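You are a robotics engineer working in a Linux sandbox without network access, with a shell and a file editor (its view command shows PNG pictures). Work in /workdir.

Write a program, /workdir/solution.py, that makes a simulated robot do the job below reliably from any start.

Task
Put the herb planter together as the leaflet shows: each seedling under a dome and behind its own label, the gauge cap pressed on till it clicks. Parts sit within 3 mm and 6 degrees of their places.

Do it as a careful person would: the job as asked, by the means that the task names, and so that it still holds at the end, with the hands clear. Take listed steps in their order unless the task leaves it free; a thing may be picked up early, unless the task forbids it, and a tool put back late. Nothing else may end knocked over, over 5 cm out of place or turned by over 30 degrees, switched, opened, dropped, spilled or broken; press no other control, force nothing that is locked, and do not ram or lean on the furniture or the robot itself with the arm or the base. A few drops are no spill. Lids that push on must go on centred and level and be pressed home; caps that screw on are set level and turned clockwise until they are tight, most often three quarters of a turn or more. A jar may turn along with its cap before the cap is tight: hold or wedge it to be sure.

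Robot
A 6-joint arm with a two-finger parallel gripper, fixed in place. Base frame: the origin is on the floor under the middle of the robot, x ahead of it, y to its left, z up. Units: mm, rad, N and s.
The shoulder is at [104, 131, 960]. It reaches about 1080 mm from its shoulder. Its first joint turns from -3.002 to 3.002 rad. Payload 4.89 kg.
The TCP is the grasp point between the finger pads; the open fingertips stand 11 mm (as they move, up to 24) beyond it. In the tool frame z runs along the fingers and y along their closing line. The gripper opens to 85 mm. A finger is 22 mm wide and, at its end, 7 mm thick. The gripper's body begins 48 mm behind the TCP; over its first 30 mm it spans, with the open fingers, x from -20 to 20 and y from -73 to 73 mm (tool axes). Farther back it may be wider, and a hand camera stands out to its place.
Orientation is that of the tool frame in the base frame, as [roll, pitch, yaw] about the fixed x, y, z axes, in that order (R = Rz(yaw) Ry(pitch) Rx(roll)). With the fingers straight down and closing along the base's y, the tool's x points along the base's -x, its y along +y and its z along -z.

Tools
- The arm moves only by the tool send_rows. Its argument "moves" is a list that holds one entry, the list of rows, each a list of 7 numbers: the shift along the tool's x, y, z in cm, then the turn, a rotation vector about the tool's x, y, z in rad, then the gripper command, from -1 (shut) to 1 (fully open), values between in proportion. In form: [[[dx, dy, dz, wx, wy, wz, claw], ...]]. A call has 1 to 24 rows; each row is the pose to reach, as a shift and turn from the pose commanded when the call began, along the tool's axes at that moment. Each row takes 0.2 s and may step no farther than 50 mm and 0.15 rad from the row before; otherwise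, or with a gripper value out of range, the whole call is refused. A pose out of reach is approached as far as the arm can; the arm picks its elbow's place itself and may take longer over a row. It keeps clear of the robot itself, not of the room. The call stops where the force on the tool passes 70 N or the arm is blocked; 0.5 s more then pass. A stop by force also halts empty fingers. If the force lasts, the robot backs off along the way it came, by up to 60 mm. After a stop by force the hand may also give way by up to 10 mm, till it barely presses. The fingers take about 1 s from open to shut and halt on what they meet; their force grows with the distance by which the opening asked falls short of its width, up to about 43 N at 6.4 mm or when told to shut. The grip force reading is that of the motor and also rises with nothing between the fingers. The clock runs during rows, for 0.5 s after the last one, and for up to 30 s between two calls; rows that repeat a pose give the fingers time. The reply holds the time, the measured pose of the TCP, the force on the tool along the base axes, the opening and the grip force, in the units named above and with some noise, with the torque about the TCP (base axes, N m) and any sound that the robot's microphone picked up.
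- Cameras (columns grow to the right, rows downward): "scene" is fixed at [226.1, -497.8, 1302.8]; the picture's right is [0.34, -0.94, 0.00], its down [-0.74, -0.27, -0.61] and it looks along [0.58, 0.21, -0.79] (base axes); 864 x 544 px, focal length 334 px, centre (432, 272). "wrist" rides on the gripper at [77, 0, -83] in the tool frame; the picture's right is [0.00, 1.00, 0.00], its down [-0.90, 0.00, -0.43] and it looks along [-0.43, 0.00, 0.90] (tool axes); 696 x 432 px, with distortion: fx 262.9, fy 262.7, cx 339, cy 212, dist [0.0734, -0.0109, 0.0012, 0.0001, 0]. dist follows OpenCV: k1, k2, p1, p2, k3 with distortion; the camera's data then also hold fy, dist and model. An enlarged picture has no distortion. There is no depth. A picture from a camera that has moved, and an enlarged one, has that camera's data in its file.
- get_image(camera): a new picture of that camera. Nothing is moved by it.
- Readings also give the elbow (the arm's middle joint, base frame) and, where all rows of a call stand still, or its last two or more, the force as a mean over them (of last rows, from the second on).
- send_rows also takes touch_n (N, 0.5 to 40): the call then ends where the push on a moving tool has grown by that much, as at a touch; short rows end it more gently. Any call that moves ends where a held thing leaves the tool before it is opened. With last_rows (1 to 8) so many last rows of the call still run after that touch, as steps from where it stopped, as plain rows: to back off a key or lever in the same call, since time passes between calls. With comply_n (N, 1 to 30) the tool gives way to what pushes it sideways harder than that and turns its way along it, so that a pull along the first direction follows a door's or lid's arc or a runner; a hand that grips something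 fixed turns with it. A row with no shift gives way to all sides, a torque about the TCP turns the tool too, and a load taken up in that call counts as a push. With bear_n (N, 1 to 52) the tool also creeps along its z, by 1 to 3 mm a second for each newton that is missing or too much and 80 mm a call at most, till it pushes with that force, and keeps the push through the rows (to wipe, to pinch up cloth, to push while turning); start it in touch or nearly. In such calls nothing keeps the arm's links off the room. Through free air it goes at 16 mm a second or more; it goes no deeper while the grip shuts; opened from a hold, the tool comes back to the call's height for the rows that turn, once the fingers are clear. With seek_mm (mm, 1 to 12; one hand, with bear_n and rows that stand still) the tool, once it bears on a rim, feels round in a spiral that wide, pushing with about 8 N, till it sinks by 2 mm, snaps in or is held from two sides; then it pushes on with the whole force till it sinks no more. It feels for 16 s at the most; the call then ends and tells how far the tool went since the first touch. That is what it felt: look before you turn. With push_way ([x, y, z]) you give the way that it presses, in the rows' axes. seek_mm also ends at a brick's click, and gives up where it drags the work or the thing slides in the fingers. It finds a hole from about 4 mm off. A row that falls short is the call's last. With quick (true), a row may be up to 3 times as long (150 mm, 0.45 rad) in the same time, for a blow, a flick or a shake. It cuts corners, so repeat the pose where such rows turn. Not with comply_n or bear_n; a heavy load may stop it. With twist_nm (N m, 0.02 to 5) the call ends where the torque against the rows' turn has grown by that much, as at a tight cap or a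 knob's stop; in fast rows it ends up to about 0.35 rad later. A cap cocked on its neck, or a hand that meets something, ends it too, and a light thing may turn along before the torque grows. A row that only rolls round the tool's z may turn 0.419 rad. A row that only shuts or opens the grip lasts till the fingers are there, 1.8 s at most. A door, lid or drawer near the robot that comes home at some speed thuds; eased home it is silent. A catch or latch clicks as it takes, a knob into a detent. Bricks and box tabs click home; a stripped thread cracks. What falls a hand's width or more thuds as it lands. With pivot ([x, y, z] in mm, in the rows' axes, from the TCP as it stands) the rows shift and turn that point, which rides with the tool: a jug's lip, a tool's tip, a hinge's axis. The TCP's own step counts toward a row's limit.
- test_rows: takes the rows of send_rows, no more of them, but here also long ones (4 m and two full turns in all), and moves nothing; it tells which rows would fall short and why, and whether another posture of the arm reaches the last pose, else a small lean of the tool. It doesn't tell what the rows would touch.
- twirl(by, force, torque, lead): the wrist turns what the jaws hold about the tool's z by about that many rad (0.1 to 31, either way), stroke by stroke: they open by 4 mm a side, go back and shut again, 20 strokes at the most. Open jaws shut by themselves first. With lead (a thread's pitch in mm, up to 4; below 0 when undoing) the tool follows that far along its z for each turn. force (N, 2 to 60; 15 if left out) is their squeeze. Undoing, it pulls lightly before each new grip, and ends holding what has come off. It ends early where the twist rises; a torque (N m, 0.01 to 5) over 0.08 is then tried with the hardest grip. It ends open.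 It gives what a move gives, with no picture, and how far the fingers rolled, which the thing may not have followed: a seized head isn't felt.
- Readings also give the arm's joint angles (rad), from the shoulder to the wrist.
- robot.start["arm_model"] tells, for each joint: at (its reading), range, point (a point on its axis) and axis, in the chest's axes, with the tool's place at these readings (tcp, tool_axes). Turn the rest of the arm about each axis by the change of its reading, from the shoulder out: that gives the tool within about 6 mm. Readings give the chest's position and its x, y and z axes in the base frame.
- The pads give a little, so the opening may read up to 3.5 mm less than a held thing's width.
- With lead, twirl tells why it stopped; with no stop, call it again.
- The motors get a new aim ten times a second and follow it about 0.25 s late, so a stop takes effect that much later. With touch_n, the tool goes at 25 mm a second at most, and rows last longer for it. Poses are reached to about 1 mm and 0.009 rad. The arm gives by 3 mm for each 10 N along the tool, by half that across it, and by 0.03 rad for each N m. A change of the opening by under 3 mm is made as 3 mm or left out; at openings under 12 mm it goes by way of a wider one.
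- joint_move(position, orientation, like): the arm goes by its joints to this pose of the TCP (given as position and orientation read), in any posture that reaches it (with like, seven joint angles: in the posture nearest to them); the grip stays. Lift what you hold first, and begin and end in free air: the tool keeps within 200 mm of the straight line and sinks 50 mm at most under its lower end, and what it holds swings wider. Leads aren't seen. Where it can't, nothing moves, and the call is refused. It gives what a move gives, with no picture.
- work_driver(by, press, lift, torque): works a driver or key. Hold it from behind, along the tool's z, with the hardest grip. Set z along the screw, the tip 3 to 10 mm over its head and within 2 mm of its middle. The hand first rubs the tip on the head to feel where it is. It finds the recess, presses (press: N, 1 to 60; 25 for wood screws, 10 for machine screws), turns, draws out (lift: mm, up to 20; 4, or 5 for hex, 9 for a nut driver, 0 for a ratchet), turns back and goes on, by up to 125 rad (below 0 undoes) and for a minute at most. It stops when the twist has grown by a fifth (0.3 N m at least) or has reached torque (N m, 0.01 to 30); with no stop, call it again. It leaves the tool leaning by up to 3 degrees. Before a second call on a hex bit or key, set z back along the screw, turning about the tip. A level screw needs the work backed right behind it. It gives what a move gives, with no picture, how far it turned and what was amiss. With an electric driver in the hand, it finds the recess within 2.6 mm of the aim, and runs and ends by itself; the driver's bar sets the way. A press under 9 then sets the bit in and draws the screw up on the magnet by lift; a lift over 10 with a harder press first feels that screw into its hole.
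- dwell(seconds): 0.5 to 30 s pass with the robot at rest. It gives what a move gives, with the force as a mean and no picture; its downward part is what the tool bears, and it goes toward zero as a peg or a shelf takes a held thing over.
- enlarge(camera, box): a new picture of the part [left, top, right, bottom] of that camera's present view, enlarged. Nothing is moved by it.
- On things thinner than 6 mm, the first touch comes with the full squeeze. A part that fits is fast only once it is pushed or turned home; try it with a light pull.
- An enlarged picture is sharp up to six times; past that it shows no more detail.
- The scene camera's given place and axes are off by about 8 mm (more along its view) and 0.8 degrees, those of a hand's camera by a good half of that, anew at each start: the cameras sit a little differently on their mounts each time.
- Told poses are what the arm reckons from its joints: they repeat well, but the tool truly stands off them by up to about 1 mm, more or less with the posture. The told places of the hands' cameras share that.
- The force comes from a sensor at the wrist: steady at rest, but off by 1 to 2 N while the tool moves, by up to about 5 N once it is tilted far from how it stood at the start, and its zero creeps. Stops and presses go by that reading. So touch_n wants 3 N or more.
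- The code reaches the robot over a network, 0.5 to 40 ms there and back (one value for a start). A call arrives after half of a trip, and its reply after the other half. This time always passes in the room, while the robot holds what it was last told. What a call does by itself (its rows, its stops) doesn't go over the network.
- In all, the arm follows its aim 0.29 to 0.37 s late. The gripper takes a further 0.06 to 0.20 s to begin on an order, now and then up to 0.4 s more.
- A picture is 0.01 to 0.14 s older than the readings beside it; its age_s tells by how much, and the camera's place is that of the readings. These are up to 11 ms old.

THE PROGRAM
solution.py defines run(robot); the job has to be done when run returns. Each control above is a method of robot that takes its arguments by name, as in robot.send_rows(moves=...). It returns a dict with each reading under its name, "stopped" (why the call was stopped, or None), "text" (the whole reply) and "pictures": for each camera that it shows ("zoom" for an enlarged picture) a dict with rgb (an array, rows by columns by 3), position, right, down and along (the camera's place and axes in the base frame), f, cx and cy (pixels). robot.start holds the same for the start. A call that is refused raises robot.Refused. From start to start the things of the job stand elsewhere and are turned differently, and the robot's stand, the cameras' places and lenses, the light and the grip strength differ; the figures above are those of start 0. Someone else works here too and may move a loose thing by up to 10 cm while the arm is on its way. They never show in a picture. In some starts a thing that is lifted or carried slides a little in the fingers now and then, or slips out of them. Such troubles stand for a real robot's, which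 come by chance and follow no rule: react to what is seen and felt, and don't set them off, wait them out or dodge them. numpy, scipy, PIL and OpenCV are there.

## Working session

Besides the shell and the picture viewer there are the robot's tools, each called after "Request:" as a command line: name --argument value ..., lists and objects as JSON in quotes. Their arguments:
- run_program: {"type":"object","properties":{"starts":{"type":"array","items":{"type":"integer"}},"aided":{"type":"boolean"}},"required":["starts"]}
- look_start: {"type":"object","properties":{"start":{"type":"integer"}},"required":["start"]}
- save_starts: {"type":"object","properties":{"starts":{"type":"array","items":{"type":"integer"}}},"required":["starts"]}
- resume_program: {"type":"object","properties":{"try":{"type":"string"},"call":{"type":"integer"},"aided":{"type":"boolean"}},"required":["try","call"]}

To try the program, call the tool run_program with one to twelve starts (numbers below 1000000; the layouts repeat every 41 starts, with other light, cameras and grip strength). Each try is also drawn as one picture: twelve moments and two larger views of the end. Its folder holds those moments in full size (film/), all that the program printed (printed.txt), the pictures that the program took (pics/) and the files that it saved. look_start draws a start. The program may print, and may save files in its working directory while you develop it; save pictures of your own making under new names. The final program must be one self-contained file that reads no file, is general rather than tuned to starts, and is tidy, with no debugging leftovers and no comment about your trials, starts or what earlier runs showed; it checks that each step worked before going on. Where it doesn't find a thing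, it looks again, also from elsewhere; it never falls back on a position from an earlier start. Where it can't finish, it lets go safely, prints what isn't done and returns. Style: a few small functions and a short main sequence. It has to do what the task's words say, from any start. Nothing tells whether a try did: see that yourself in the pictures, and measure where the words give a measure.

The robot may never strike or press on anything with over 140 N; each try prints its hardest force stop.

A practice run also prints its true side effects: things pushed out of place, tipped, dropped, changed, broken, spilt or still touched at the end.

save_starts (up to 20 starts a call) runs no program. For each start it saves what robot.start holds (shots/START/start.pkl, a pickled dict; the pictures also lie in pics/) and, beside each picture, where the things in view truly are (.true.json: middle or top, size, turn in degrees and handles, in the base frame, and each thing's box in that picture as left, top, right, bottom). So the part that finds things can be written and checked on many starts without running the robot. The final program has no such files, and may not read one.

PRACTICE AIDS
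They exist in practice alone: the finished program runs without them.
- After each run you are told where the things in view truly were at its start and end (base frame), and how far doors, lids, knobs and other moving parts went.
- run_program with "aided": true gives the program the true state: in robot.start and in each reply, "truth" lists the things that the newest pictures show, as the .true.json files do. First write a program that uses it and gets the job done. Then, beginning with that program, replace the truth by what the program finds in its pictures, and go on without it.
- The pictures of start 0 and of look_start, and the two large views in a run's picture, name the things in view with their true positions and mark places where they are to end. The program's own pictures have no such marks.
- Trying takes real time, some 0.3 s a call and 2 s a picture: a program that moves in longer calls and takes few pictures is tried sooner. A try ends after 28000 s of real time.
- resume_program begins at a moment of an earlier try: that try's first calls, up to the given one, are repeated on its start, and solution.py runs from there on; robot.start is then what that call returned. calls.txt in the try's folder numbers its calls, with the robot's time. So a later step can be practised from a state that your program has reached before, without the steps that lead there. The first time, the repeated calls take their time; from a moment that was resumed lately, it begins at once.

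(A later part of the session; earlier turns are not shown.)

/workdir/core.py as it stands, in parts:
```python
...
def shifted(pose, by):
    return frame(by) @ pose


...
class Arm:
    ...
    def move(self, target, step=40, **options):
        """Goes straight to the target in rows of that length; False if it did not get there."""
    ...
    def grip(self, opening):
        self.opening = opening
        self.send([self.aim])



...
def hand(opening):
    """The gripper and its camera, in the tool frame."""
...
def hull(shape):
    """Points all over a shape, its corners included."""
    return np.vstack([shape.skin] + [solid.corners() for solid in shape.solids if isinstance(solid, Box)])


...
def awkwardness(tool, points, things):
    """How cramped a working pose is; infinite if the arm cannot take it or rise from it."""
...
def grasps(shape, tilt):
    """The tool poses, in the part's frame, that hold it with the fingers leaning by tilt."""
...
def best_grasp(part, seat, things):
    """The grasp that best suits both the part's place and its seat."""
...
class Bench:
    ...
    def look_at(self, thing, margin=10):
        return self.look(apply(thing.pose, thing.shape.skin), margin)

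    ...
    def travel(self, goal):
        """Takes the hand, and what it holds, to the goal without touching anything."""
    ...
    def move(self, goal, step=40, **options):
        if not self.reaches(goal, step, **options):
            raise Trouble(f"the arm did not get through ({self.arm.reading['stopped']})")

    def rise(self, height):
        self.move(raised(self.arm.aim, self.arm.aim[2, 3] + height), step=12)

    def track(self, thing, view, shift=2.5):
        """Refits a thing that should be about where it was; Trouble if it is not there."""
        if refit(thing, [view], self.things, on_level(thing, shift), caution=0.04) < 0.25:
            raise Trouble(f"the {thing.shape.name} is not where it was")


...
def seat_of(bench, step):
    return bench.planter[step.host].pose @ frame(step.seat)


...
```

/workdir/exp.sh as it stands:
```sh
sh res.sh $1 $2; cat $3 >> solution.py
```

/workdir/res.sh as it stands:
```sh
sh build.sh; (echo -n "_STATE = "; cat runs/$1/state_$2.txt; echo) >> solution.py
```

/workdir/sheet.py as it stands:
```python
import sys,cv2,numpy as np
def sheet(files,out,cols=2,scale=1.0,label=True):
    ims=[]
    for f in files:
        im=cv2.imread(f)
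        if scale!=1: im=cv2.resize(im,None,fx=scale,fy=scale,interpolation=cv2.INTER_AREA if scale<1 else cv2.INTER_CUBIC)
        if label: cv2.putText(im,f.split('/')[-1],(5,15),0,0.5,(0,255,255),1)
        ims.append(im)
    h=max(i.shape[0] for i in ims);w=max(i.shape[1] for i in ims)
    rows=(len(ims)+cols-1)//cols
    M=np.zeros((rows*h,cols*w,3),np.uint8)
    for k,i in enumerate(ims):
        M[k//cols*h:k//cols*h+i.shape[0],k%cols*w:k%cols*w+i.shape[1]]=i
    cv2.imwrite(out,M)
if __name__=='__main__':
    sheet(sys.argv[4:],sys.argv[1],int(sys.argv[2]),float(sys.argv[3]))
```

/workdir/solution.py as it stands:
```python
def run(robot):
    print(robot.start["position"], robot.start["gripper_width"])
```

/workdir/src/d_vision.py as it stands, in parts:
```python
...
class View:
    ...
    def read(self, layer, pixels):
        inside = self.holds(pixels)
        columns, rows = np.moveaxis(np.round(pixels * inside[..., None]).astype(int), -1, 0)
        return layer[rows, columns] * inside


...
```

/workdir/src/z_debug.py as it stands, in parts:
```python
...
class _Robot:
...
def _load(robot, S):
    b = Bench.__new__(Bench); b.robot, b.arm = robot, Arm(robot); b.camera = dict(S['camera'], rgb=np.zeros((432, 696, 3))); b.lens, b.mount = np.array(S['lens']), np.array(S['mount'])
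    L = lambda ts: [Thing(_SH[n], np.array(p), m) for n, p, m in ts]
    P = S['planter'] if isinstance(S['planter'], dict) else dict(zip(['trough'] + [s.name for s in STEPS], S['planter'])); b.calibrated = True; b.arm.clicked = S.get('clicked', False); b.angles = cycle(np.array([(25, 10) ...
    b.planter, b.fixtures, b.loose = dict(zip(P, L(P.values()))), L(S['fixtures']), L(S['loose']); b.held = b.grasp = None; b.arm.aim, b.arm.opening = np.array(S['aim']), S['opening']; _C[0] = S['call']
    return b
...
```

```bash
cd /workdir && cat > tmp/lib_e.py <<'E'
def _to_plug(b, shape, foot=None):
    part = [t for t in b.loose if t.shape is shape][0]
    step = [s for s in STEPS if s.shape is shape][0]
    if foot: shape.grip.foot = (0, 0, foot)
    g = best_grasp(part, shifted(seat_of(b, step), step.drop * Z), b.things)
    b.arm.opening = 50
    b.travel(shifted(part.pose @ g, 70 * Z))
    b.track(part, b.look_at(part))
    b.move(part.pose @ g, step=10)
    return part, g
def _seq(b, ws):
    out = []
    for w in ws:
        b.arm.grip(w); r = b.arm.reading
        out.append('%s:%.1f/%.1f%s' % (w, r['gripper_width'], r['finger_force'], 'S' if r['stopped'] else '') + ''.join(l for l in r['text'].split('\n') if 'heard' in l))
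    _print(' '.join(out))
E
cat tmp/lib_e.py - > tmp/e1.py <<'E'
def run(robot):
    b = _load(_Robot(robot), _STATE)
    for shape, ws in zip(SEEDLINGS, [(37.4, 34.3, 31.2, 28.1), (37.4, 34.3, 31.2, 28.1, 25), (37.4, 34.3, 31.2, 28.1, 25)]):
        _to_plug(b, shape)
        for k in range(3): _seq(b, (*ws, 50))
        b.rise(70)
E
sh exp.sh 030_start0 115 tmp/e1.py
```

```text
(no output)
```

Request:
resume_program --try "030_start0" --call 115

```text
start 0: the program ran to its end; ended at 295 s after 67 calls; force stops 0; side effects: planter herb2 broken; planter herb3 broken; picture: runs/033_start0/film.png
truly, at the start (base frame, mm): planter deck middle [453.0, -204.0, 750.0], turned -134.0 degrees; planter pot middle [706.0, 83.0, 769.0], turned 31.0 degrees; basil seedling middle [802.0, -15.0, 791.0], turned -134.0 degrees; basil label middle [322.0, -583.0, 774.0], turned -147.0 degrees; seedling dome middle [401.0, -404.0, 777.0], turned -148.0 degrees; planter pot middle [605.0, -47.0, 769.0], turned -144.0 degrees; purple basil seedling middle [752.0, -67.0, 791.0], turned -134.0 degrees; purple basil label middle [448.0, -501.0, 774.0], turned -147.0 degrees; seedling dome middle [329.0, -460.0, 777.0], turned -133.0 degrees; planter pot middle [718.0, -345.0, 769.0], turned 99.0 degrees; chive seedling middle [852.0, 37.0, 794.0], turned -134.0 degrees; chive label middle [385.0, -542.0, 774.0], turned -147.0 degrees; seedling dome middle [240.0, -441.0, 777.0], turned -131.0 degrees; gauge tube middle [449.0, -567.0, 794.0], turned -147.0 degrees; gauge float middle [382.0, -611.0, 803.0], turned -147.0 degrees; gauge cap middle [344.0, -347.0, 767.0], turned -137.0 degrees
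truly, at the end (base frame, mm): planter deck middle [598.0, -286.0, 808.0], turned -135.0 degrees; planter pot middle [579.0, -324.0, 786.0], turned -45.0 degrees; basil seedling middle [802.0, -15.0, 791.0], turned -134.0 degrees; basil label middle [322.0, -583.0, 774.0], turned -147.0 degrees; seedling dome middle [401.0, -404.0, 777.0], turned -148.0 degrees; planter pot middle [630.0, -274.0, 786.0], turned 161.0 degrees; purple basil seedling middle [752.0, -68.0, 791.0], turned -133.0 degrees; purple basil label middle [448.0, -501.0, 774.0], turned -147.0 degrees; seedling dome middle [329.0, -460.0, 777.0], turned -133.0 degrees; planter pot middle [680.0, -223.0, 786.0], turned 134.0 degrees; chive seedling middle [852.0, 37.0, 794.0], turned -134.0 degrees; chive label middle [385.0, -542.0, 774.0], turned -147.0 degrees; seedling dome middle [240.0, -441.0, 777.0], turned -131.0 degrees; gauge tube middle [449.0, -567.0, 794.0], turned -147.0 degrees; gauge float middle [382.0, -611.0, 803.0], turned -147.0 degrees; gauge cap middle [344.0, -347.0, 767.0], turned -137.0 degrees
37.4:38.1/0.0 34.3:33.9/0.2 31.2:31.2/2.3 28.1:29.7/4.1 50:50.4/0.0
37.4:37.5/0.1 34.3:34.8/0.5 31.2:30.9/2.4 28.1:29.1/4.6 50:50.4/0.2
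37.4:37.2/0.0 34.3:34.5/0.1 31.2:32.1/0.8S 28.1:28.5/3.7 50:49.5/0.0
37.4:37.5/0.0 34.3:34.8/0.0 31.2:31.2/1.8 28.1:28.8/3.9 25:26.7/6.1 50:49.5/0.0
37.4:37.5/0.1 34.3:34.8/0.1 31.2:31.5/0.5S 28.1:29.1/1.2S 25:26.4/3.5S 50:50.1/0.0
37.4:37.2/0.0 34.3:33.9/0.0 31.2:31.2/0.1 28.1:28.5/0.2 25:26.7/3.8S 50:50.1/0.0
37.4:37.2/0.1 34.3:33.9/0.0 31.2:31.2/0.3 28.1:28.5/2.6 25:32.4/1.1S 50:50.4/0.0
37.4:37.5/0.0 34.3:34.5/0.1 31.2:31.5/0.1 28.1:28.8/0.6 25:24.9/2.6 50:50.4/0.1
37.4:37.2/0.0 34.3:34.5/0.1 31.2:31.2/0.1 28.1:28.5/0.7 25:24.9/3.1 50:50.4/0.1
```

```bash
cd /workdir && cat tmp/lib_e.py - > tmp/e1.py <<'E'
def run(robot):
    b = _load(_Robot(robot), _STATE)
    for shape in SEEDLINGS:
        _to_plug(b, shape)
        for k in range(8): _seq(b, (35.6, 32.5, 29.4, 29.4, 42))
        b.rise(70)
E
sh exp.sh 030_start0 115 tmp/e1.py
```

```text
(no output)
```

Request:
resume_program --try "030_start0" --call 115

```text
start 0: the program ran to its end; ended at 366 s after 136 calls; force stops 0; side effects: planter herb1 broken; planter herb2 broken; planter herb3 broken; picture: runs/034_start0/film.png
truly, at the start (base frame, mm): planter deck middle [453.0, -204.0, 750.0], turned -134.0 degrees; planter pot middle [706.0, 83.0, 769.0], turned 31.0 degrees; basil seedling middle [802.0, -15.0, 791.0], turned -134.0 degrees; basil label middle [322.0, -583.0, 774.0], turned -147.0 degrees; seedling dome middle [401.0, -404.0, 777.0], turned -148.0 degrees; planter pot middle [605.0, -47.0, 769.0], turned -144.0 degrees; purple basil seedling middle [752.0, -67.0, 791.0], turned -134.0 degrees; purple basil label middle [448.0, -501.0, 774.0], turned -147.0 degrees; seedling dome middle [329.0, -460.0, 777.0], turned -133.0 degrees; planter pot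 middle [718.0, -345.0, 769.0], turned 99.0 degrees; chive seedling middle [852.0, 37.0, 794.0], turned -134.0 degrees; chive label middle [385.0, -542.0, 774.0], turned -147.0 degrees; seedling dome middle [240.0, -441.0, 777.0], turned -131.0 degrees; gauge tube middle [449.0, -567.0, 794.0], turned -147.0 degrees; gauge float middle [382.0, -611.0, 803.0], turned -147.0 degrees; gauge cap middle [344.0, -347.0, 767.0], turned -137.0 degrees
truly, at the end (base frame, mm): planter deck middle [598.0, -286.0, 808.0], turned -135.0 degrees; planter pot middle [579.0, -324.0, 786.0], turned -45.0 degrees; basil seedling middle [802.0, -15.0, 791.0], turned -134.0 degrees; basil label middle [322.0, -583.0, 774.0], turned -147.0 degrees; seedling dome middle [401.0, -404.0, 777.0], turned -148.0 degrees; planter pot middle [630.0, -274.0, 786.0], turned 161.0 degrees; purple basil seedling middle [752.0, -67.0, 791.0], turned -133.0 degrees; purple basil label middle [448.0, -501.0, 774.0], turned -147.0 degrees; seedling dome middle [329.0, -460.0, 777.0], turned -133.0 degrees; planter pot middle [680.0, -223.0, 786.0], turned 134.0 degrees; chive seedling middle [852.0, 37.0, 794.0], turned -134.0 degrees; chive label middle [385.0, -542.0, 774.0], turned -147.0 degrees; seedling dome middle [240.0, -441.0, 777.0], turned -131.0 degrees; gauge tube middle [449.0, -567.0, 794.0], turned -147.0 degrees; gauge float middle [382.0, -611.0, 803.0], turned -147.0 degrees; gauge cap middle [344.0, -347.0, 767.0], turned -137.0 degrees
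35.6:36.0/0.1 32.5:32.1/1.8 29.4:30.0/3.6 29.4:30.0/2.7 42:42.3/0.1
35.6:35.1/0.3 32.5:32.1/2.0 29.4:30.0/3.1 29.4:30.0/2.7 42:42.3/0.1
35.6:35.7/0.1 32.5:32.7/1.0 29.4:30.3/1.3S 29.4:30.3/1.7 42:42.0/0.0
35.6:36.0/0.0 32.5:33.3/0.1 29.4:29.1/1.6 29.4:29.1/2.4 42:42.3/0.1
35.6:35.7/0.1 32.5:32.7/0.1 29.4:29.7/1.5S 29.4:30.0/1.2 42:42.3/0.0
35.6:35.7/0.0 32.5:32.4/0.3 29.4:29.7/2.0 29.4:29.1/1.5 42:42.0/0.0
35.6:36.0/0.0 32.5:32.7/0.0 29.4:29.1/2.4 29.4:29.1/2.0 42:41.7/0.2
35.6:35.7/0.1 32.5:32.7/0.9 29.4:30.0/1.1S 29.4:30.0/1.3 42:41.7/0.1
35.6:35.7/0.1 32.5:31.5/1.1 29.4:29.7/2.7 29.4:29.7/2.6 42:42.0/0.1
35.6:36.0/0.1 32.5:32.4/0.1S 29.4:29.7/3.1 29.4:29.7/2.2 42:42.0/0.1
35.6:36.0/0.1 32.5:32.4/0.7 29.4:29.7/3.1 29.4:29.7/2.8 42:42.0/0.1
35.6:36.0/0.0 32.5:34.8/0.0 29.4:24.9/16.6 29.4:30.0/0.1S 42:42.0/0.0
35.6:36.0/0.1 32.5:32.7/0.0 29.4:30.0/0.9S 29.4:30.0/0.5 42:41.7/0.1
35.6:35.7/0.0 32.5:32.7/0.1 29.4:29.1/1.1S 29.4:29.7/1.1 42:42.3/0.1
35.6:35.1/0.1 32.5:32.4/0.0 29.4:29.7/1.0 29.4:29.7/0.9 42:42.3/0.1
35.6:35.7/0.0 32.5:32.4/0.0 29.4:29.7/1.0 29.4:29.7/0.4 42:42.3/0.0
35.6:35.7/0.0 32.5:32.7/0.2 29.4:29.7/0.6S 29.4:29.7/0.2 42:42.3/0.0
35.6:35.1/0.2 32.5:32.4/0.1 29.4:29.7/0.0 29.4:29.7/0.7 42:42.3/0.1
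35.6:35.7/0.1 32.5:32.4/0.0 29.4:29.7/0.0S 29.4:30.0/0.5 42:41.7/0.1
35.6:35.7/0.0 32.5:32.7/0.1 29.4:30.0/0.5 29.4:30.0/0.7 42:42.0/0.0
35.6:36.0/0.0 32.5:32.7/0.0 29.4:30.0/0.4 29.4:30.0/0.2 42:42.0/0.1
35.6:36.0/0.0 32.5:33.3/0.1 29.4:29.1/0.0 29.4:29.1/0.3 42:42.0/0.1
35.6:36.0/0.0 32.5:32.1/0.2 29.4:29.7/1.0 29.4:29.7/0.9 42:42.3/0.1
35.6:35.1/0.1 32.5:32.4/0.1 29.4:29.7/0.1 29.4:29.7/0.6 42:42.3/0.1
```

```bash
cd /workdir && cat tmp/lib_e.py - > tmp/e1.py <<'E'
def run(robot):
    b = _load(_Robot(robot), _STATE)
    for k in range(14): _seq(b, (35.6, 32.5, 29.4, 29.4, 42))
    for k in range(4): _seq(b, (36, 35, 34, 33, 32, 31, 30, 29, 28, 42))
    for k in range(3): _seq(b, (36, 34, 32, 30, 28, 26, 42))
    for k in range(8): _seq(b, (38, 34, 30, 30, 42))
    for k in range(2): _seq(b, (30, 30, 42, 30, 30, 42, 30, 30, 42))
E
sh exp.sh 030_start0 115 tmp/e1.py
```

```text
(no output)
```

Request:
resume_program --try "030_start0" --call 115

```text
start 0: the program ran to its end; ended at 404 s after 189 calls; force stops 0; side effects: none; picture: runs/035_start0/film.png
truly, at the start (base frame, mm): planter deck middle [453.0, -204.0, 750.0], turned -134.0 degrees; planter pot middle [706.0, 83.0, 769.0], turned 31.0 degrees; basil seedling middle [802.0, -15.0, 791.0], turned -134.0 degrees; basil label middle [322.0, -583.0, 774.0], turned -147.0 degrees; seedling dome middle [401.0, -404.0, 777.0], turned -148.0 degrees; planter pot middle [605.0, -47.0, 769.0], turned -144.0 degrees; purple basil seedling middle [752.0, -67.0, 791.0], turned -134.0 degrees; purple basil label middle [448.0, -501.0, 774.0], turned -147.0 degrees; seedling dome middle [329.0, -460.0, 777.0], turned -133.0 degrees; planter pot middle [718.0, -345.0, 769.0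], turned 99.0 degrees; chive seedling middle [852.0, 37.0, 794.0], turned -134.0 degrees; chive label middle [385.0, -542.0, 774.0], turned -147.0 degrees; seedling dome middle [240.0, -441.0, 777.0], turned -131.0 degrees; gauge tube middle [449.0, -567.0, 794.0], turned -147.0 degrees; gauge float middle [382.0, -611.0, 803.0], turned -147.0 degrees; gauge cap middle [344.0, -347.0, 767.0], turned -137.0 degrees
truly, at the end (base frame, mm): planter deck middle [598.0, -286.0, 808.0], turned -135.0 degrees; planter pot middle [579.0, -324.0, 786.0], turned -45.0 degrees; basil label middle [322.0, -583.0, 774.0], turned -147.0 degrees; seedling dome middle [401.0, -404.0, 777.0], turned -148.0 degrees; planter pot middle [630.0, -274.0, 786.0], turned 161.0 degrees; purple basil label middle [448.0, -501.0, 774.0], turned -147.0 degrees; seedling dome middle [329.0, -460.0, 777.0], turned -133.0 degrees; planter pot middle [680.0, -223.0, 786.0], turned 134.0 degrees; chive label middle [385.0, -542.0, 774.0], turned -147.0 degrees; seedling dome middle [240.0, -441.0, 777.0], turned -131.0 degrees; gauge tube middle [449.0, -567.0, 794.0], turned -147.0 degrees; gauge float middle [382.0, -611.0, 803.0], turned -147.0 degrees; gauge cap middle [344.0, -347.0, 767.0], turned -137.0 degrees; planter trough middle [597.0, -286.0, 775.0], turned -135.0 degrees; leaflet middle [809.0, -477.0, 873.0], turned -136.0 degrees; label holder middle [401.0, -567.0, 758.0], turned -147.0 degrees
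35.6:36.0/0.0 32.5:32.7/0.1 29.4:30.0/0.1 29.4:30.0/0.1 42:42.0/0.0
35.6:36.0/0.0 32.5:32.7/0.1 29.4:30.0/0.1 29.4:30.0/0.0 42:42.0/0.0
35.6:36.0/0.1 32.5:32.7/0.1 29.4:30.0/0.0 29.4:30.0/0.1 42:42.0/0.1
35.6:36.0/0.1 32.5:32.7/0.0 29.4:30.0/0.0 29.4:30.0/0.1 42:42.0/0.1
35.6:36.0/0.1 32.5:32.7/0.1 29.4:30.0/0.1 29.4:30.0/0.2 42:42.0/0.0
35.6:36.0/0.0 32.5:32.7/0.0 29.4:30.0/0.1 29.4:30.0/0.2 42:42.0/0.1
35.6:36.0/0.0 32.5:32.7/0.0 29.4:29.7/0.1 29.4:29.7/0.1 42:42.0/0.1
35.6:35.7/0.1 32.5:32.7/0.1 29.4:29.7/0.0 29.4:29.7/0.0 42:41.7/0.1
35.6:35.7/0.1 32.5:32.7/0.0 29.4:29.7/0.2 29.4:29.7/0.1 42:41.7/0.2
35.6:35.7/0.0 32.5:32.7/0.1 29.4:29.7/0.1 29.4:29.7/0.0 42:41.7/0.1
35.6:35.7/0.1 32.5:32.7/0.1 29.4:29.7/0.0 29.4:29.7/0.1 42:41.7/0.1
35.6:35.7/0.1 32.5:32.7/0.2 29.4:29.7/0.0 29.4:29.7/0.1 42:41.7/0.0
35.6:35.7/0.0 32.5:32.7/0.1 29.4:29.7/0.1 29.4:29.7/0.1 42:41.7/0.2
35.6:35.7/0.1 32.5:32.7/0.1 29.4:29.7/0.0 29.4:29.7/0.0 42:41.7/0.0
36:35.7/0.0 35:35.7/0.0 34:35.7/0.0 33:32.7/0.1 32:32.7/0.1 31:32.7/0.1 30:29.7/0.1 29:29.7/0.1 28:29.7/0.1 42:41.7/0.0
36:36.9/0.1 35:36.9/0.0 34:33.6/0.0 33:33.6/0.0 32:33.6/0.2 31:30.3/0.1 30:30.3/0.0 29:30.3/0.1 28:27.6/0.0 42:42.3/0.1
36:36.3/0.0 35:36.3/0.0 34:33.6/0.1 33:33.6/0.1 32:33.6/0.0 31:30.3/0.1 30:30.3/0.0 29:30.3/0.1 28:27.6/0.0 42:42.3/0.1
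36:36.3/0.0 35:36.3/0.0 34:33.6/0.1 33:33.6/0.0 32:33.6/0.0 31:30.3/0.2 30:30.3/0.0 29:30.3/0.0 28:27.6/0.1 42:42.3/0.0
36:36.3/0.1 34:33.6/0.0 32:33.6/0.0 30:30.3/0.1 28:27.6/0.0 26:27.6/0.0 42:42.3/0.1
36:36.3/0.0 34:33.6/0.1 32:33.6/0.0 30:30.3/0.0 28:27.6/0.0 26:27.6/0.1 42:42.3/0.1
36:36.3/0.1 34:33.6/0.1 32:33.6/0.1 30:30.3/0.1 28:27.6/0.0 26:27.6/0.1 42:42.3/0.2
38:38.4/0.0 34:34.5/0.1 30:30.3/0.1 30:30.3/0.1 42:42.3/0.0
38:38.4/0.0 34:34.5/0.0 30:30.3/0.0 30:30.3/0.0 42:42.3/0.1
38:38.4/0.1 34:34.5/0.1 30:30.3/0.0 30:30.3/0.1 42:42.3/0.0
38:38.4/0.1 34:34.5/0.1 30:30.3/0.0 30:30.3/0.1 42:42.3/0.1
38:38.4/0.0 34:34.5/0.1 30:30.3/0.0 30:30.3/0.1 42:42.3/0.0
38:38.4/0.0 34:34.5/0.1 30:30.3/0.1 30:30.3/0.1 42:42.3/0.0
38:38.4/0.1 34:34.5/0.0 30:30.3/0.0 30:30.3/0.0 42:42.3/0.0
38:38.4/0.0 34:34.5/0.1 30:30.3/0.0 30:30.3/0.1 42:42.3/0.0
30:30.3/0.1 30:30.3/0.1 42:42.3/0.0 30:30.3/0.2 30:30.3/0.0 42:42.3/0.0 30:30.3/0.0 30:30.3/0.0 42:42.3/0.1
30:30.3/0.1 30:30.3/0.1 42:42.3/0.0 30:30.3/0.1 30:30.3/0.2 42:42.3/0.0 30:30.3/0.1 30:30.3/0.1 42:42.3/0.1
```

```bash
cd /workdir && cat tmp/lib_e.py - > tmp/e1.py <<'E'
def run(robot):
    b = _load(_Robot(robot), _STATE)
    for shape, ws in zip(SEEDLINGS, [(38, 34.6, 31.3), (39, 35.5, 32.2, 29), (36, 32.8, 29.6, 26.4)]):
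        part, g = _to_plug(b, shape)
        b.look_at(part)
        _seq(b, ws)
        out = []
        for k in range(20):
            r = b.robot.dwell(seconds=0.5); out.append('%.1f/%.1f%s' % (r['gripper_width'], r['finger_force'], 'S' if r['stopped'] else ''))
        _print('   ', ' '.join(out))
        b.look_at(part)
        _seq(b, (42,))
        b.look_at(part)
        b.rise(70)
E
sh exp.sh 030_start0 115 tmp/e1.py
```

```text
(no output)
```

Request:
resume_program --try "030_start0" --call 115

```text
start 0: the program ran to its end; ended at 307 s after 99 calls; force stops 0; side effects: none; picture: runs/036_start0/film.png
truly, at the start (base frame, mm): planter deck middle [453.0, -204.0, 750.0], turned -134.0 degrees; planter pot middle [706.0, 83.0, 769.0], turned 31.0 degrees; basil seedling middle [802.0, -15.0, 791.0], turned -134.0 degrees; basil label middle [322.0, -583.0, 774.0], turned -147.0 degrees; seedling dome middle [401.0, -404.0, 777.0], turned -148.0 degrees; planter pot middle [605.0, -47.0, 769.0], turned -144.0 degrees; purple basil seedling middle [752.0, -67.0, 791.0], turned -134.0 degrees; purple basil label middle [448.0, -501.0, 774.0], turned -147.0 degrees; seedling dome middle [329.0, -460.0, 777.0], turned -133.0 degrees; planter pot middle [718.0, -345.0, 769.0], turned 99.0 degrees; chive seedling middle [852.0, 37.0, 794.0], turned -134.0 degrees; chive label middle [385.0, -542.0, 774.0], turned -147.0 degrees; seedling dome middle [240.0, -441.0, 777.0], turned -131.0 degrees; gauge tube middle [449.0, -567.0, 794.0], turned -147.0 degrees; gauge float middle [382.0, -611.0, 803.0], turned -147.0 degrees; gauge cap middle [344.0, -347.0, 767.0], turned -137.0 degrees
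truly, at the end (base frame, mm): planter deck middle [598.0, -286.0, 808.0], turned -135.0 degrees; planter pot middle [579.0, -324.0, 786.0], turned -45.0 degrees; basil seedling middle [802.0, -15.0, 791.0], turned -134.0 degrees; basil label middle [322.0, -583.0, 774.0], turned -147.0 degrees; seedling dome middle [401.0, -404.0, 777.0], turned -148.0 degrees; planter pot middle [630.0, -274.0, 786.0], turned 161.0 degrees; purple basil seedling middle [752.0, -67.0, 791.0], turned -133.0 degrees; purple basil label middle [448.0, -501.0, 774.0], turned -147.0 degrees; seedling dome middle [329.0, -460.0, 777.0], turned -133.0 degrees; planter pot middle [680.0, -223.0, 786.0], turned 134.0 degrees; chive seedling middle [852.0, 37.0, 794.0], turned -134.0 degrees; chive label middle [385.0, -542.0, 774.0], turned -147.0 degrees; seedling dome middle [240.0, -441.0, 777.0], turned -131.0 degrees; gauge tube middle [449.0, -567.0, 794.0], turned -147.0 degrees; gauge float middle [382.0, -611.0, 803.0], turned -147.0 degrees; gauge cap middle [344.0, -347.0, 767.0], turned -137.0 degrees
38:38.1/0.0 34.6:35.1/0.0 31.3:31.2/2.4
    31.2/2.9 31.2/2.2 31.2/2.3 31.2/2.6 31.2/2.5 31.2/2.1 31.2/2.0 31.2/2.0 31.2/1.9 31.2/2.1 31.2/2.5 31.2/2.5 31.2/2.5 31.2/2.4 31.2/2.1 31.2/2.2 31.2/1.9 31.2/2.3 31.2/2.4 31.2/1.9
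42:42.3/0.1
39:39.6/0.2 35.5:35.7/0.0 32.2:31.5/1.0 29:29.7/3.4
    29.7/3.1 29.7/3.0 29.7/3.2 29.7/2.9 29.7/3.3 29.7/2.6 29.7/3.3 29.7/3.0 29.7/3.8 29.7/3.2 29.7/3.0 29.7/2.9 29.7/3.2 29.7/3.0 29.7/3.5 29.7/2.6 29.7/2.8 29.7/3.3 29.7/2.4 29.7/3.1
42:42.0/0.1
36:36.0/0.1 32.8:32.7/0.1 29.6:29.7/1.9 26.4:26.7/4.5
    26.7/4.4 26.7/4.1 26.7/4.0 26.7/4.2 26.7/4.8 26.7/5.2 26.7/4.8 26.7/4.9 26.7/4.2 26.7/4.5 26.7/4.7 26.7/4.4 26.7/4.9 26.7/4.6 26.7/4.3 26.7/4.5 26.7/4.3 26.7/3.7 26.7/4.8 26.7/4.4
42:42.3/0.1
```

```bash
cd /workdir && ls runs/036_start0/pics | grep png | tr '\n' ' '; python3 sheet.py tmp/s.png 3 0.8 $(ls runs/036_start0/pics/*zoom.png | sed -n '6,8p;10,12p')
```

```text
139_zoom.png 141_zoom.png 143_zoom.png 169_zoom.png 171_zoom.png 177_zoom.png 179_zoom.png 206_zoom.png 208_zoom.png 213_zoom.png 216_zoom.png 242_zoom.png 244_zoom.png 
```

View /workdir/tmp/s.png

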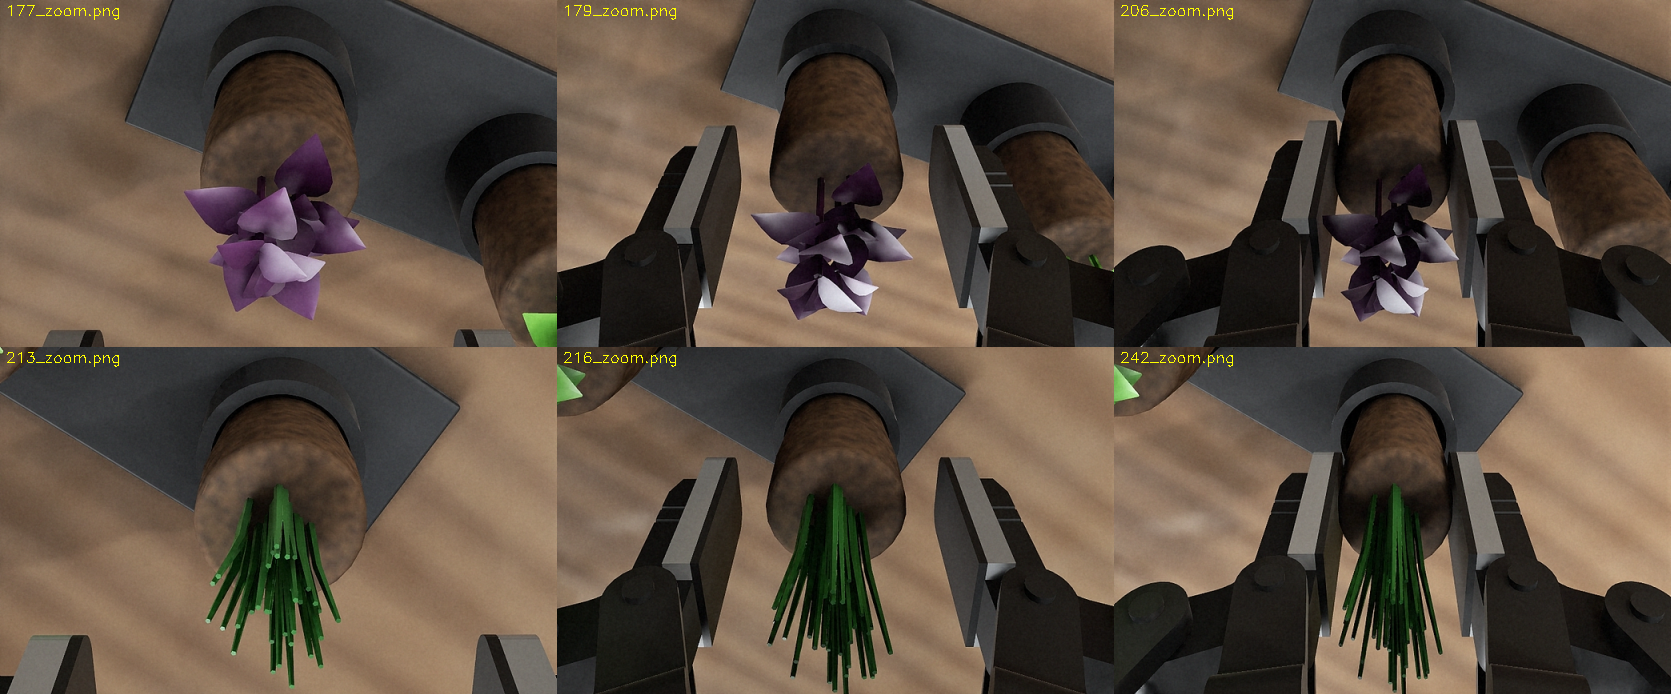

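```bash
cd /workdir && cat >> tmp/lib_e.py <<'E'
def _to_plug2(b, shape, foot, tilt, length=30):
    part = [t for t in b.loose if t.shape is shape][0]
    shape.grip.foot = (0, 0, foot); shape.grip.length = length
    others = [t for t in b.things if t is not part]
    g = min(grasps(shape, tilt * DEG), key=lambda g: awkwardness(part.pose @ g, hull(hand(50)), others))
    b.arm.opening = 50
    b.travel(shifted(part.pose @ g, 80 * Z))
    b.track(part, b.look_at(part))
    b.move(part.pose @ g, step=10)
    return part, g
def _seqs(b, ws, n):
    out = []
    for k in range(n):
        for w in ws:
            b.arm.grip(w); r = b.arm.reading
            if w < 37: out.append('%.1f/%.1f%s' % (r['gripper_width'], r['finger_force'], 'S' if r['stopped'] else ''))
        out.append('|')
    _print(ws, ' '.join(out))
E
cat tmp/lib_e.py - > tmp/e1.py <<'E'
def run(robot):
    b = _load(_Robot(robot), _STATE)
    for shape in SEEDLINGS:
        part, g = _to_plug2(b, shape, 27, 50)
        _seqs(b, (34.7, 31.6, 28.5, 42), 10)
        b.arm.grip(31.6); b.look_at(part); b.arm.grip(46)
        b.rise(80)
E
sh exp.sh 030_start0 115 tmp/e1.py
```

```text
(no output)
```

Request:
resume_program --try "030_start0" --call 115

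```text
start 0: the program crashed; ended at 268 s after 50 calls; force stops 0; side effects: none; picture: runs/037_start0/film.png
truly, at the start (base frame, mm): planter deck middle [453.0, -204.0, 750.0], turned -134.0 degrees; planter pot middle [706.0, 83.0, 769.0], turned 31.0 degrees; basil seedling middle [802.0, -15.0, 791.0], turned -134.0 degrees; basil label middle [322.0, -583.0, 774.0], turned -147.0 degrees; seedling dome middle [401.0, -404.0, 777.0], turned -148.0 degrees; planter pot middle [605.0, -47.0, 769.0], turned -144.0 degrees; purple basil seedling middle [752.0, -67.0, 791.0], turned -134.0 degrees; purple basil label middle [448.0, -501.0, 774.0], turned -147.0 degrees; seedling dome middle [329.0, -460.0, 777.0], turned -133.0 degrees; planter pot middle [718.0, -345.0, 769.0], turned 99.0 degrees; chive seedling middle [852.0, 37.0, 794.0], turned -134.0 degrees; chive label middle [385.0, -542.0, 774.0], turned -147.0 degrees; seedling dome middle [240.0, -441.0, 777.0], turned -131.0 degrees; gauge tube middle [449.0, -567.0, 794.0], turned -147.0 degrees; gauge float middle [382.0, -611.0, 803.0], turned -147.0 degrees; gauge cap middle [344.0, -347.0, 767.0], turned -137.0 degrees
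truly, at the end (base frame, mm): planter deck middle [598.0, -286.0, 808.0], turned -135.0 degrees; planter pot middle [579.0, -324.0, 786.0], turned -45.0 degrees; basil seedling middle [802.0, -16.0, 791.0], turned -134.0 degrees; basil label middle [322.0, -583.0, 774.0], turned -147.0 degrees; seedling dome middle [401.0, -404.0, 777.0], turned -148.0 degrees; planter pot middle [630.0, -274.0, 786.0], turned 161.0 degrees; purple basil seedling middle [752.0, -67.0, 791.0], turned -134.0 degrees; purple basil label middle [448.0, -501.0, 774.0], turned -147.0 degrees; seedling dome middle [329.0, -460.0, 777.0], turned -133.0 degrees; planter pot middle [680.0, -223.0, 786.0], turned 134.0 degrees; chive seedling middle [852.0, 37.0, 794.0], turned -134.0 degrees; chive label middle [385.0, -542.0, 774.0], turned -147.0 degrees; seedling dome middle [240.0, -441.0, 777.0], turned -131.0 degrees; gauge tube middle [449.0, -567.0, 794.0], turned -147.0 degrees; gauge float middle [382.0, -611.0, 803.0], turned -147.0 degrees; gauge cap middle [344.0, -347.0, 767.0], turned -137.0 degrees
(34.7, 31.6, 28.5, 42) 34.8/0.1 32.1/0.6 30.0/2.6S | 34.5/0.2 31.2/0.0 28.8/1.8 | 34.5/0.0 31.5/0.0 28.5/1.3 | 35.1/0.0 32.1/0.1 27.6/2.0 | 34.5/0.0 31.5/0.0 28.8/0.9 | 34.8/0.0 31.5/0.0 27.9/1.6 | 34.8/0.0 32.1/0.1 28.5/1.6 | 35.1/0.1 32.1/0.0 28.5/1.3 | 34.5/0.0 31.2/0.0 28.8/1.5 | 34.8/0.0 31.5/0.0 27.6/2.7 |
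Traceback (most recent call last):
  File "solution.py", line 1328, in run
    part, g = _to_plug2(b, shape, 27, 50)
              ~~~~~~~~~^^^^^^^^^^^^^^^^^^
  File "solution.py", line 1313, in _to_plug2
    b.travel(shifted(part.pose @ g, 80 * Z))
    ~~~~~~~~^^^^^^^^^^^^^^^^^^^^^^^^^^^^^^^^
  File "solution.py", line 825, in travel
    for corner in route(self.arm.aim, goal, points, self.things, TABLE + (30 if self.held else 110)):
                  ~~~~~^^^^^^^^^^^^^^^^^^^^^^^^^^^^^^^^^^^^^^^^^^^^^^^^^^^^^^^^^^^^^^^^^^^^^^^^^^^^^
  File "solution.py", line 756, in route
    raise Trouble("no free way was found")
<run_path>.Trouble: no free way was found
```

```bash
cd /workdir && sed -i 's/hull(hand(50)), others))/hull(hand(43)), others)); _print("cost", awkwardness(part.pose @ g, hull(hand(43)), others))/; s/    b.arm.opening = 50\n    b.travel(shifted(part.pose @ g, 80/X/' tmp/lib_e.py && python3 - <<'E'
s=open('/workdir/tmp/lib_e.py').read()
s=s.replace("b.arm.opening = 50\n    b.travel(shifted(part.pose @ g, 80","b.arm.grip(43)\n    b.travel(shifted(part.pose @ g, 80")
open('/workdir/tmp/lib_e.py','w').write(s)
E
cat tmp/lib_e.py - > tmp/e1.py <<'E'
def run(robot):
    b = _load(_Robot(robot), _STATE)
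    for shape, foot, tilt, ws in zip(SEEDLINGS, (45, 32, 45), (0, 40, 0), [(38, 34.9, 31.8, 43), (34.7, 31.6, 28.5, 43), (36.6, 33.5, 30.4, 43)]):
        part, g = _to_plug2(b, shape, foot, tilt)
        _seqs(b, ws, 12)
        b.rise(80)
E
sh exp.sh 030_start0 115 tmp/e1.py
```

```text
(no output)
```

Request:
resume_program --try "030_start0" --call 115

```text
start 0: the program crashed; ended at 276 s after 58 calls; force stops 0; side effects: none; picture: runs/038_start0/film.png
truly, at the start (base frame, mm): planter deck middle [453.0, -204.0, 750.0], turned -134.0 degrees; planter pot middle [706.0, 83.0, 769.0], turned 31.0 degrees; basil seedling middle [802.0, -15.0, 791.0], turned -134.0 degrees; basil label middle [322.0, -583.0, 774.0], turned -147.0 degrees; seedling dome middle [401.0, -404.0, 777.0], turned -148.0 degrees; planter pot middle [605.0, -47.0, 769.0], turned -144.0 degrees; purple basil seedling middle [752.0, -67.0, 791.0], turned -134.0 degrees; purple basil label middle [448.0, -501.0, 774.0], turned -147.0 degrees; seedling dome middle [329.0, -460.0, 777.0], turned -133.0 degrees; planter pot middle [718.0, -345.0, 769.0], turned 99.0 degrees; chive seedling middle [852.0, 37.0, 794.0], turned -134.0 degrees; chive label middle [385.0, -542.0, 774.0], turned -147.0 degrees; seedling dome middle [240.0, -441.0, 777.0], turned -131.0 degrees; gauge tube middle [449.0, -567.0, 794.0], turned -147.0 degrees; gauge float middle [382.0, -611.0, 803.0], turned -147.0 degrees; gauge cap middle [344.0, -347.0, 767.0], turned -137.0 degrees
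truly, at the end (base frame, mm): planter deck middle [598.0, -286.0, 808.0], turned -135.0 degrees; planter pot middle [579.0, -324.0, 786.0], turned -45.0 degrees; basil seedling middle [802.0, -15.0, 791.0], turned -134.0 degrees; basil label middle [322.0, -583.0, 774.0], turned -147.0 degrees; seedling dome middle [401.0, -404.0, 777.0], turned -148.0 degrees; planter pot middle [630.0, -274.0, 786.0], turned 161.0 degrees; purple basil seedling middle [752.0, -67.0, 791.0], turned -134.0 degrees; purple basil label middle [448.0, -501.0, 774.0], turned -147.0 degrees; seedling dome middle [329.0, -460.0, 777.0], turned -133.0 degrees; planter pot middle [680.0, -223.0, 786.0], turned 134.0 degrees; chive seedling middle [852.0, 37.0, 794.0], turned -134.0 degrees; chive label middle [385.0, -542.0, 774.0], turned -147.0 degrees; seedling dome middle [240.0, -441.0, 777.0], turned -131.0 degrees; gauge tube middle [449.0, -567.0, 794.0], turned -147.0 degrees; gauge float middle [382.0, -611.0, 803.0], turned -147.0 degrees; gauge cap middle [344.0, -347.0, 767.0], turned -137.0 degrees
cost 0.002055918104010249
(38, 34.9, 31.8, 43) 35.1/0.3 31.2/2.3 | 34.8/0.8 31.5/2.0 | 35.1/0.2 32.4/0.4S | 35.1/0.1 31.5/1.6 | 35.1/0.2 32.7/3.5S | 35.1/0.0 31.5/1.7 | 35.1/0.0 31.5/0.9 | 35.7/0.0 32.1/1.4 | 34.8/0.1 32.1/1.1 | 34.8/0.1 32.4/0.9 | 35.1/0.0 31.2/1.4 | 34.8/0.1 32.4/0.7 |
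cost 0.41133523319099785
Traceback (most recent call last):
  File "solution.py", line 1328, in run
    part, g = _to_plug2(b, shape, foot, tilt)
              ~~~~~~~~~^^^^^^^^^^^^^^^^^^^^^^
  File "solution.py", line 1314, in _to_plug2
    b.track(part, b.look_at(part))
    ~~~~~~~^^^^^^^^^^^^^^^^^^^^^^^
  File "solution.py", line 1207, in new
    try: r = old(*a, **k)
             ~~~^^^^^^^^^
  File "solution.py", line 850, in track
    raise Trouble(f"the {thing.shape.name} is not where it was")
<run_path>.Trouble: the purple basil seedling is not where it was
```

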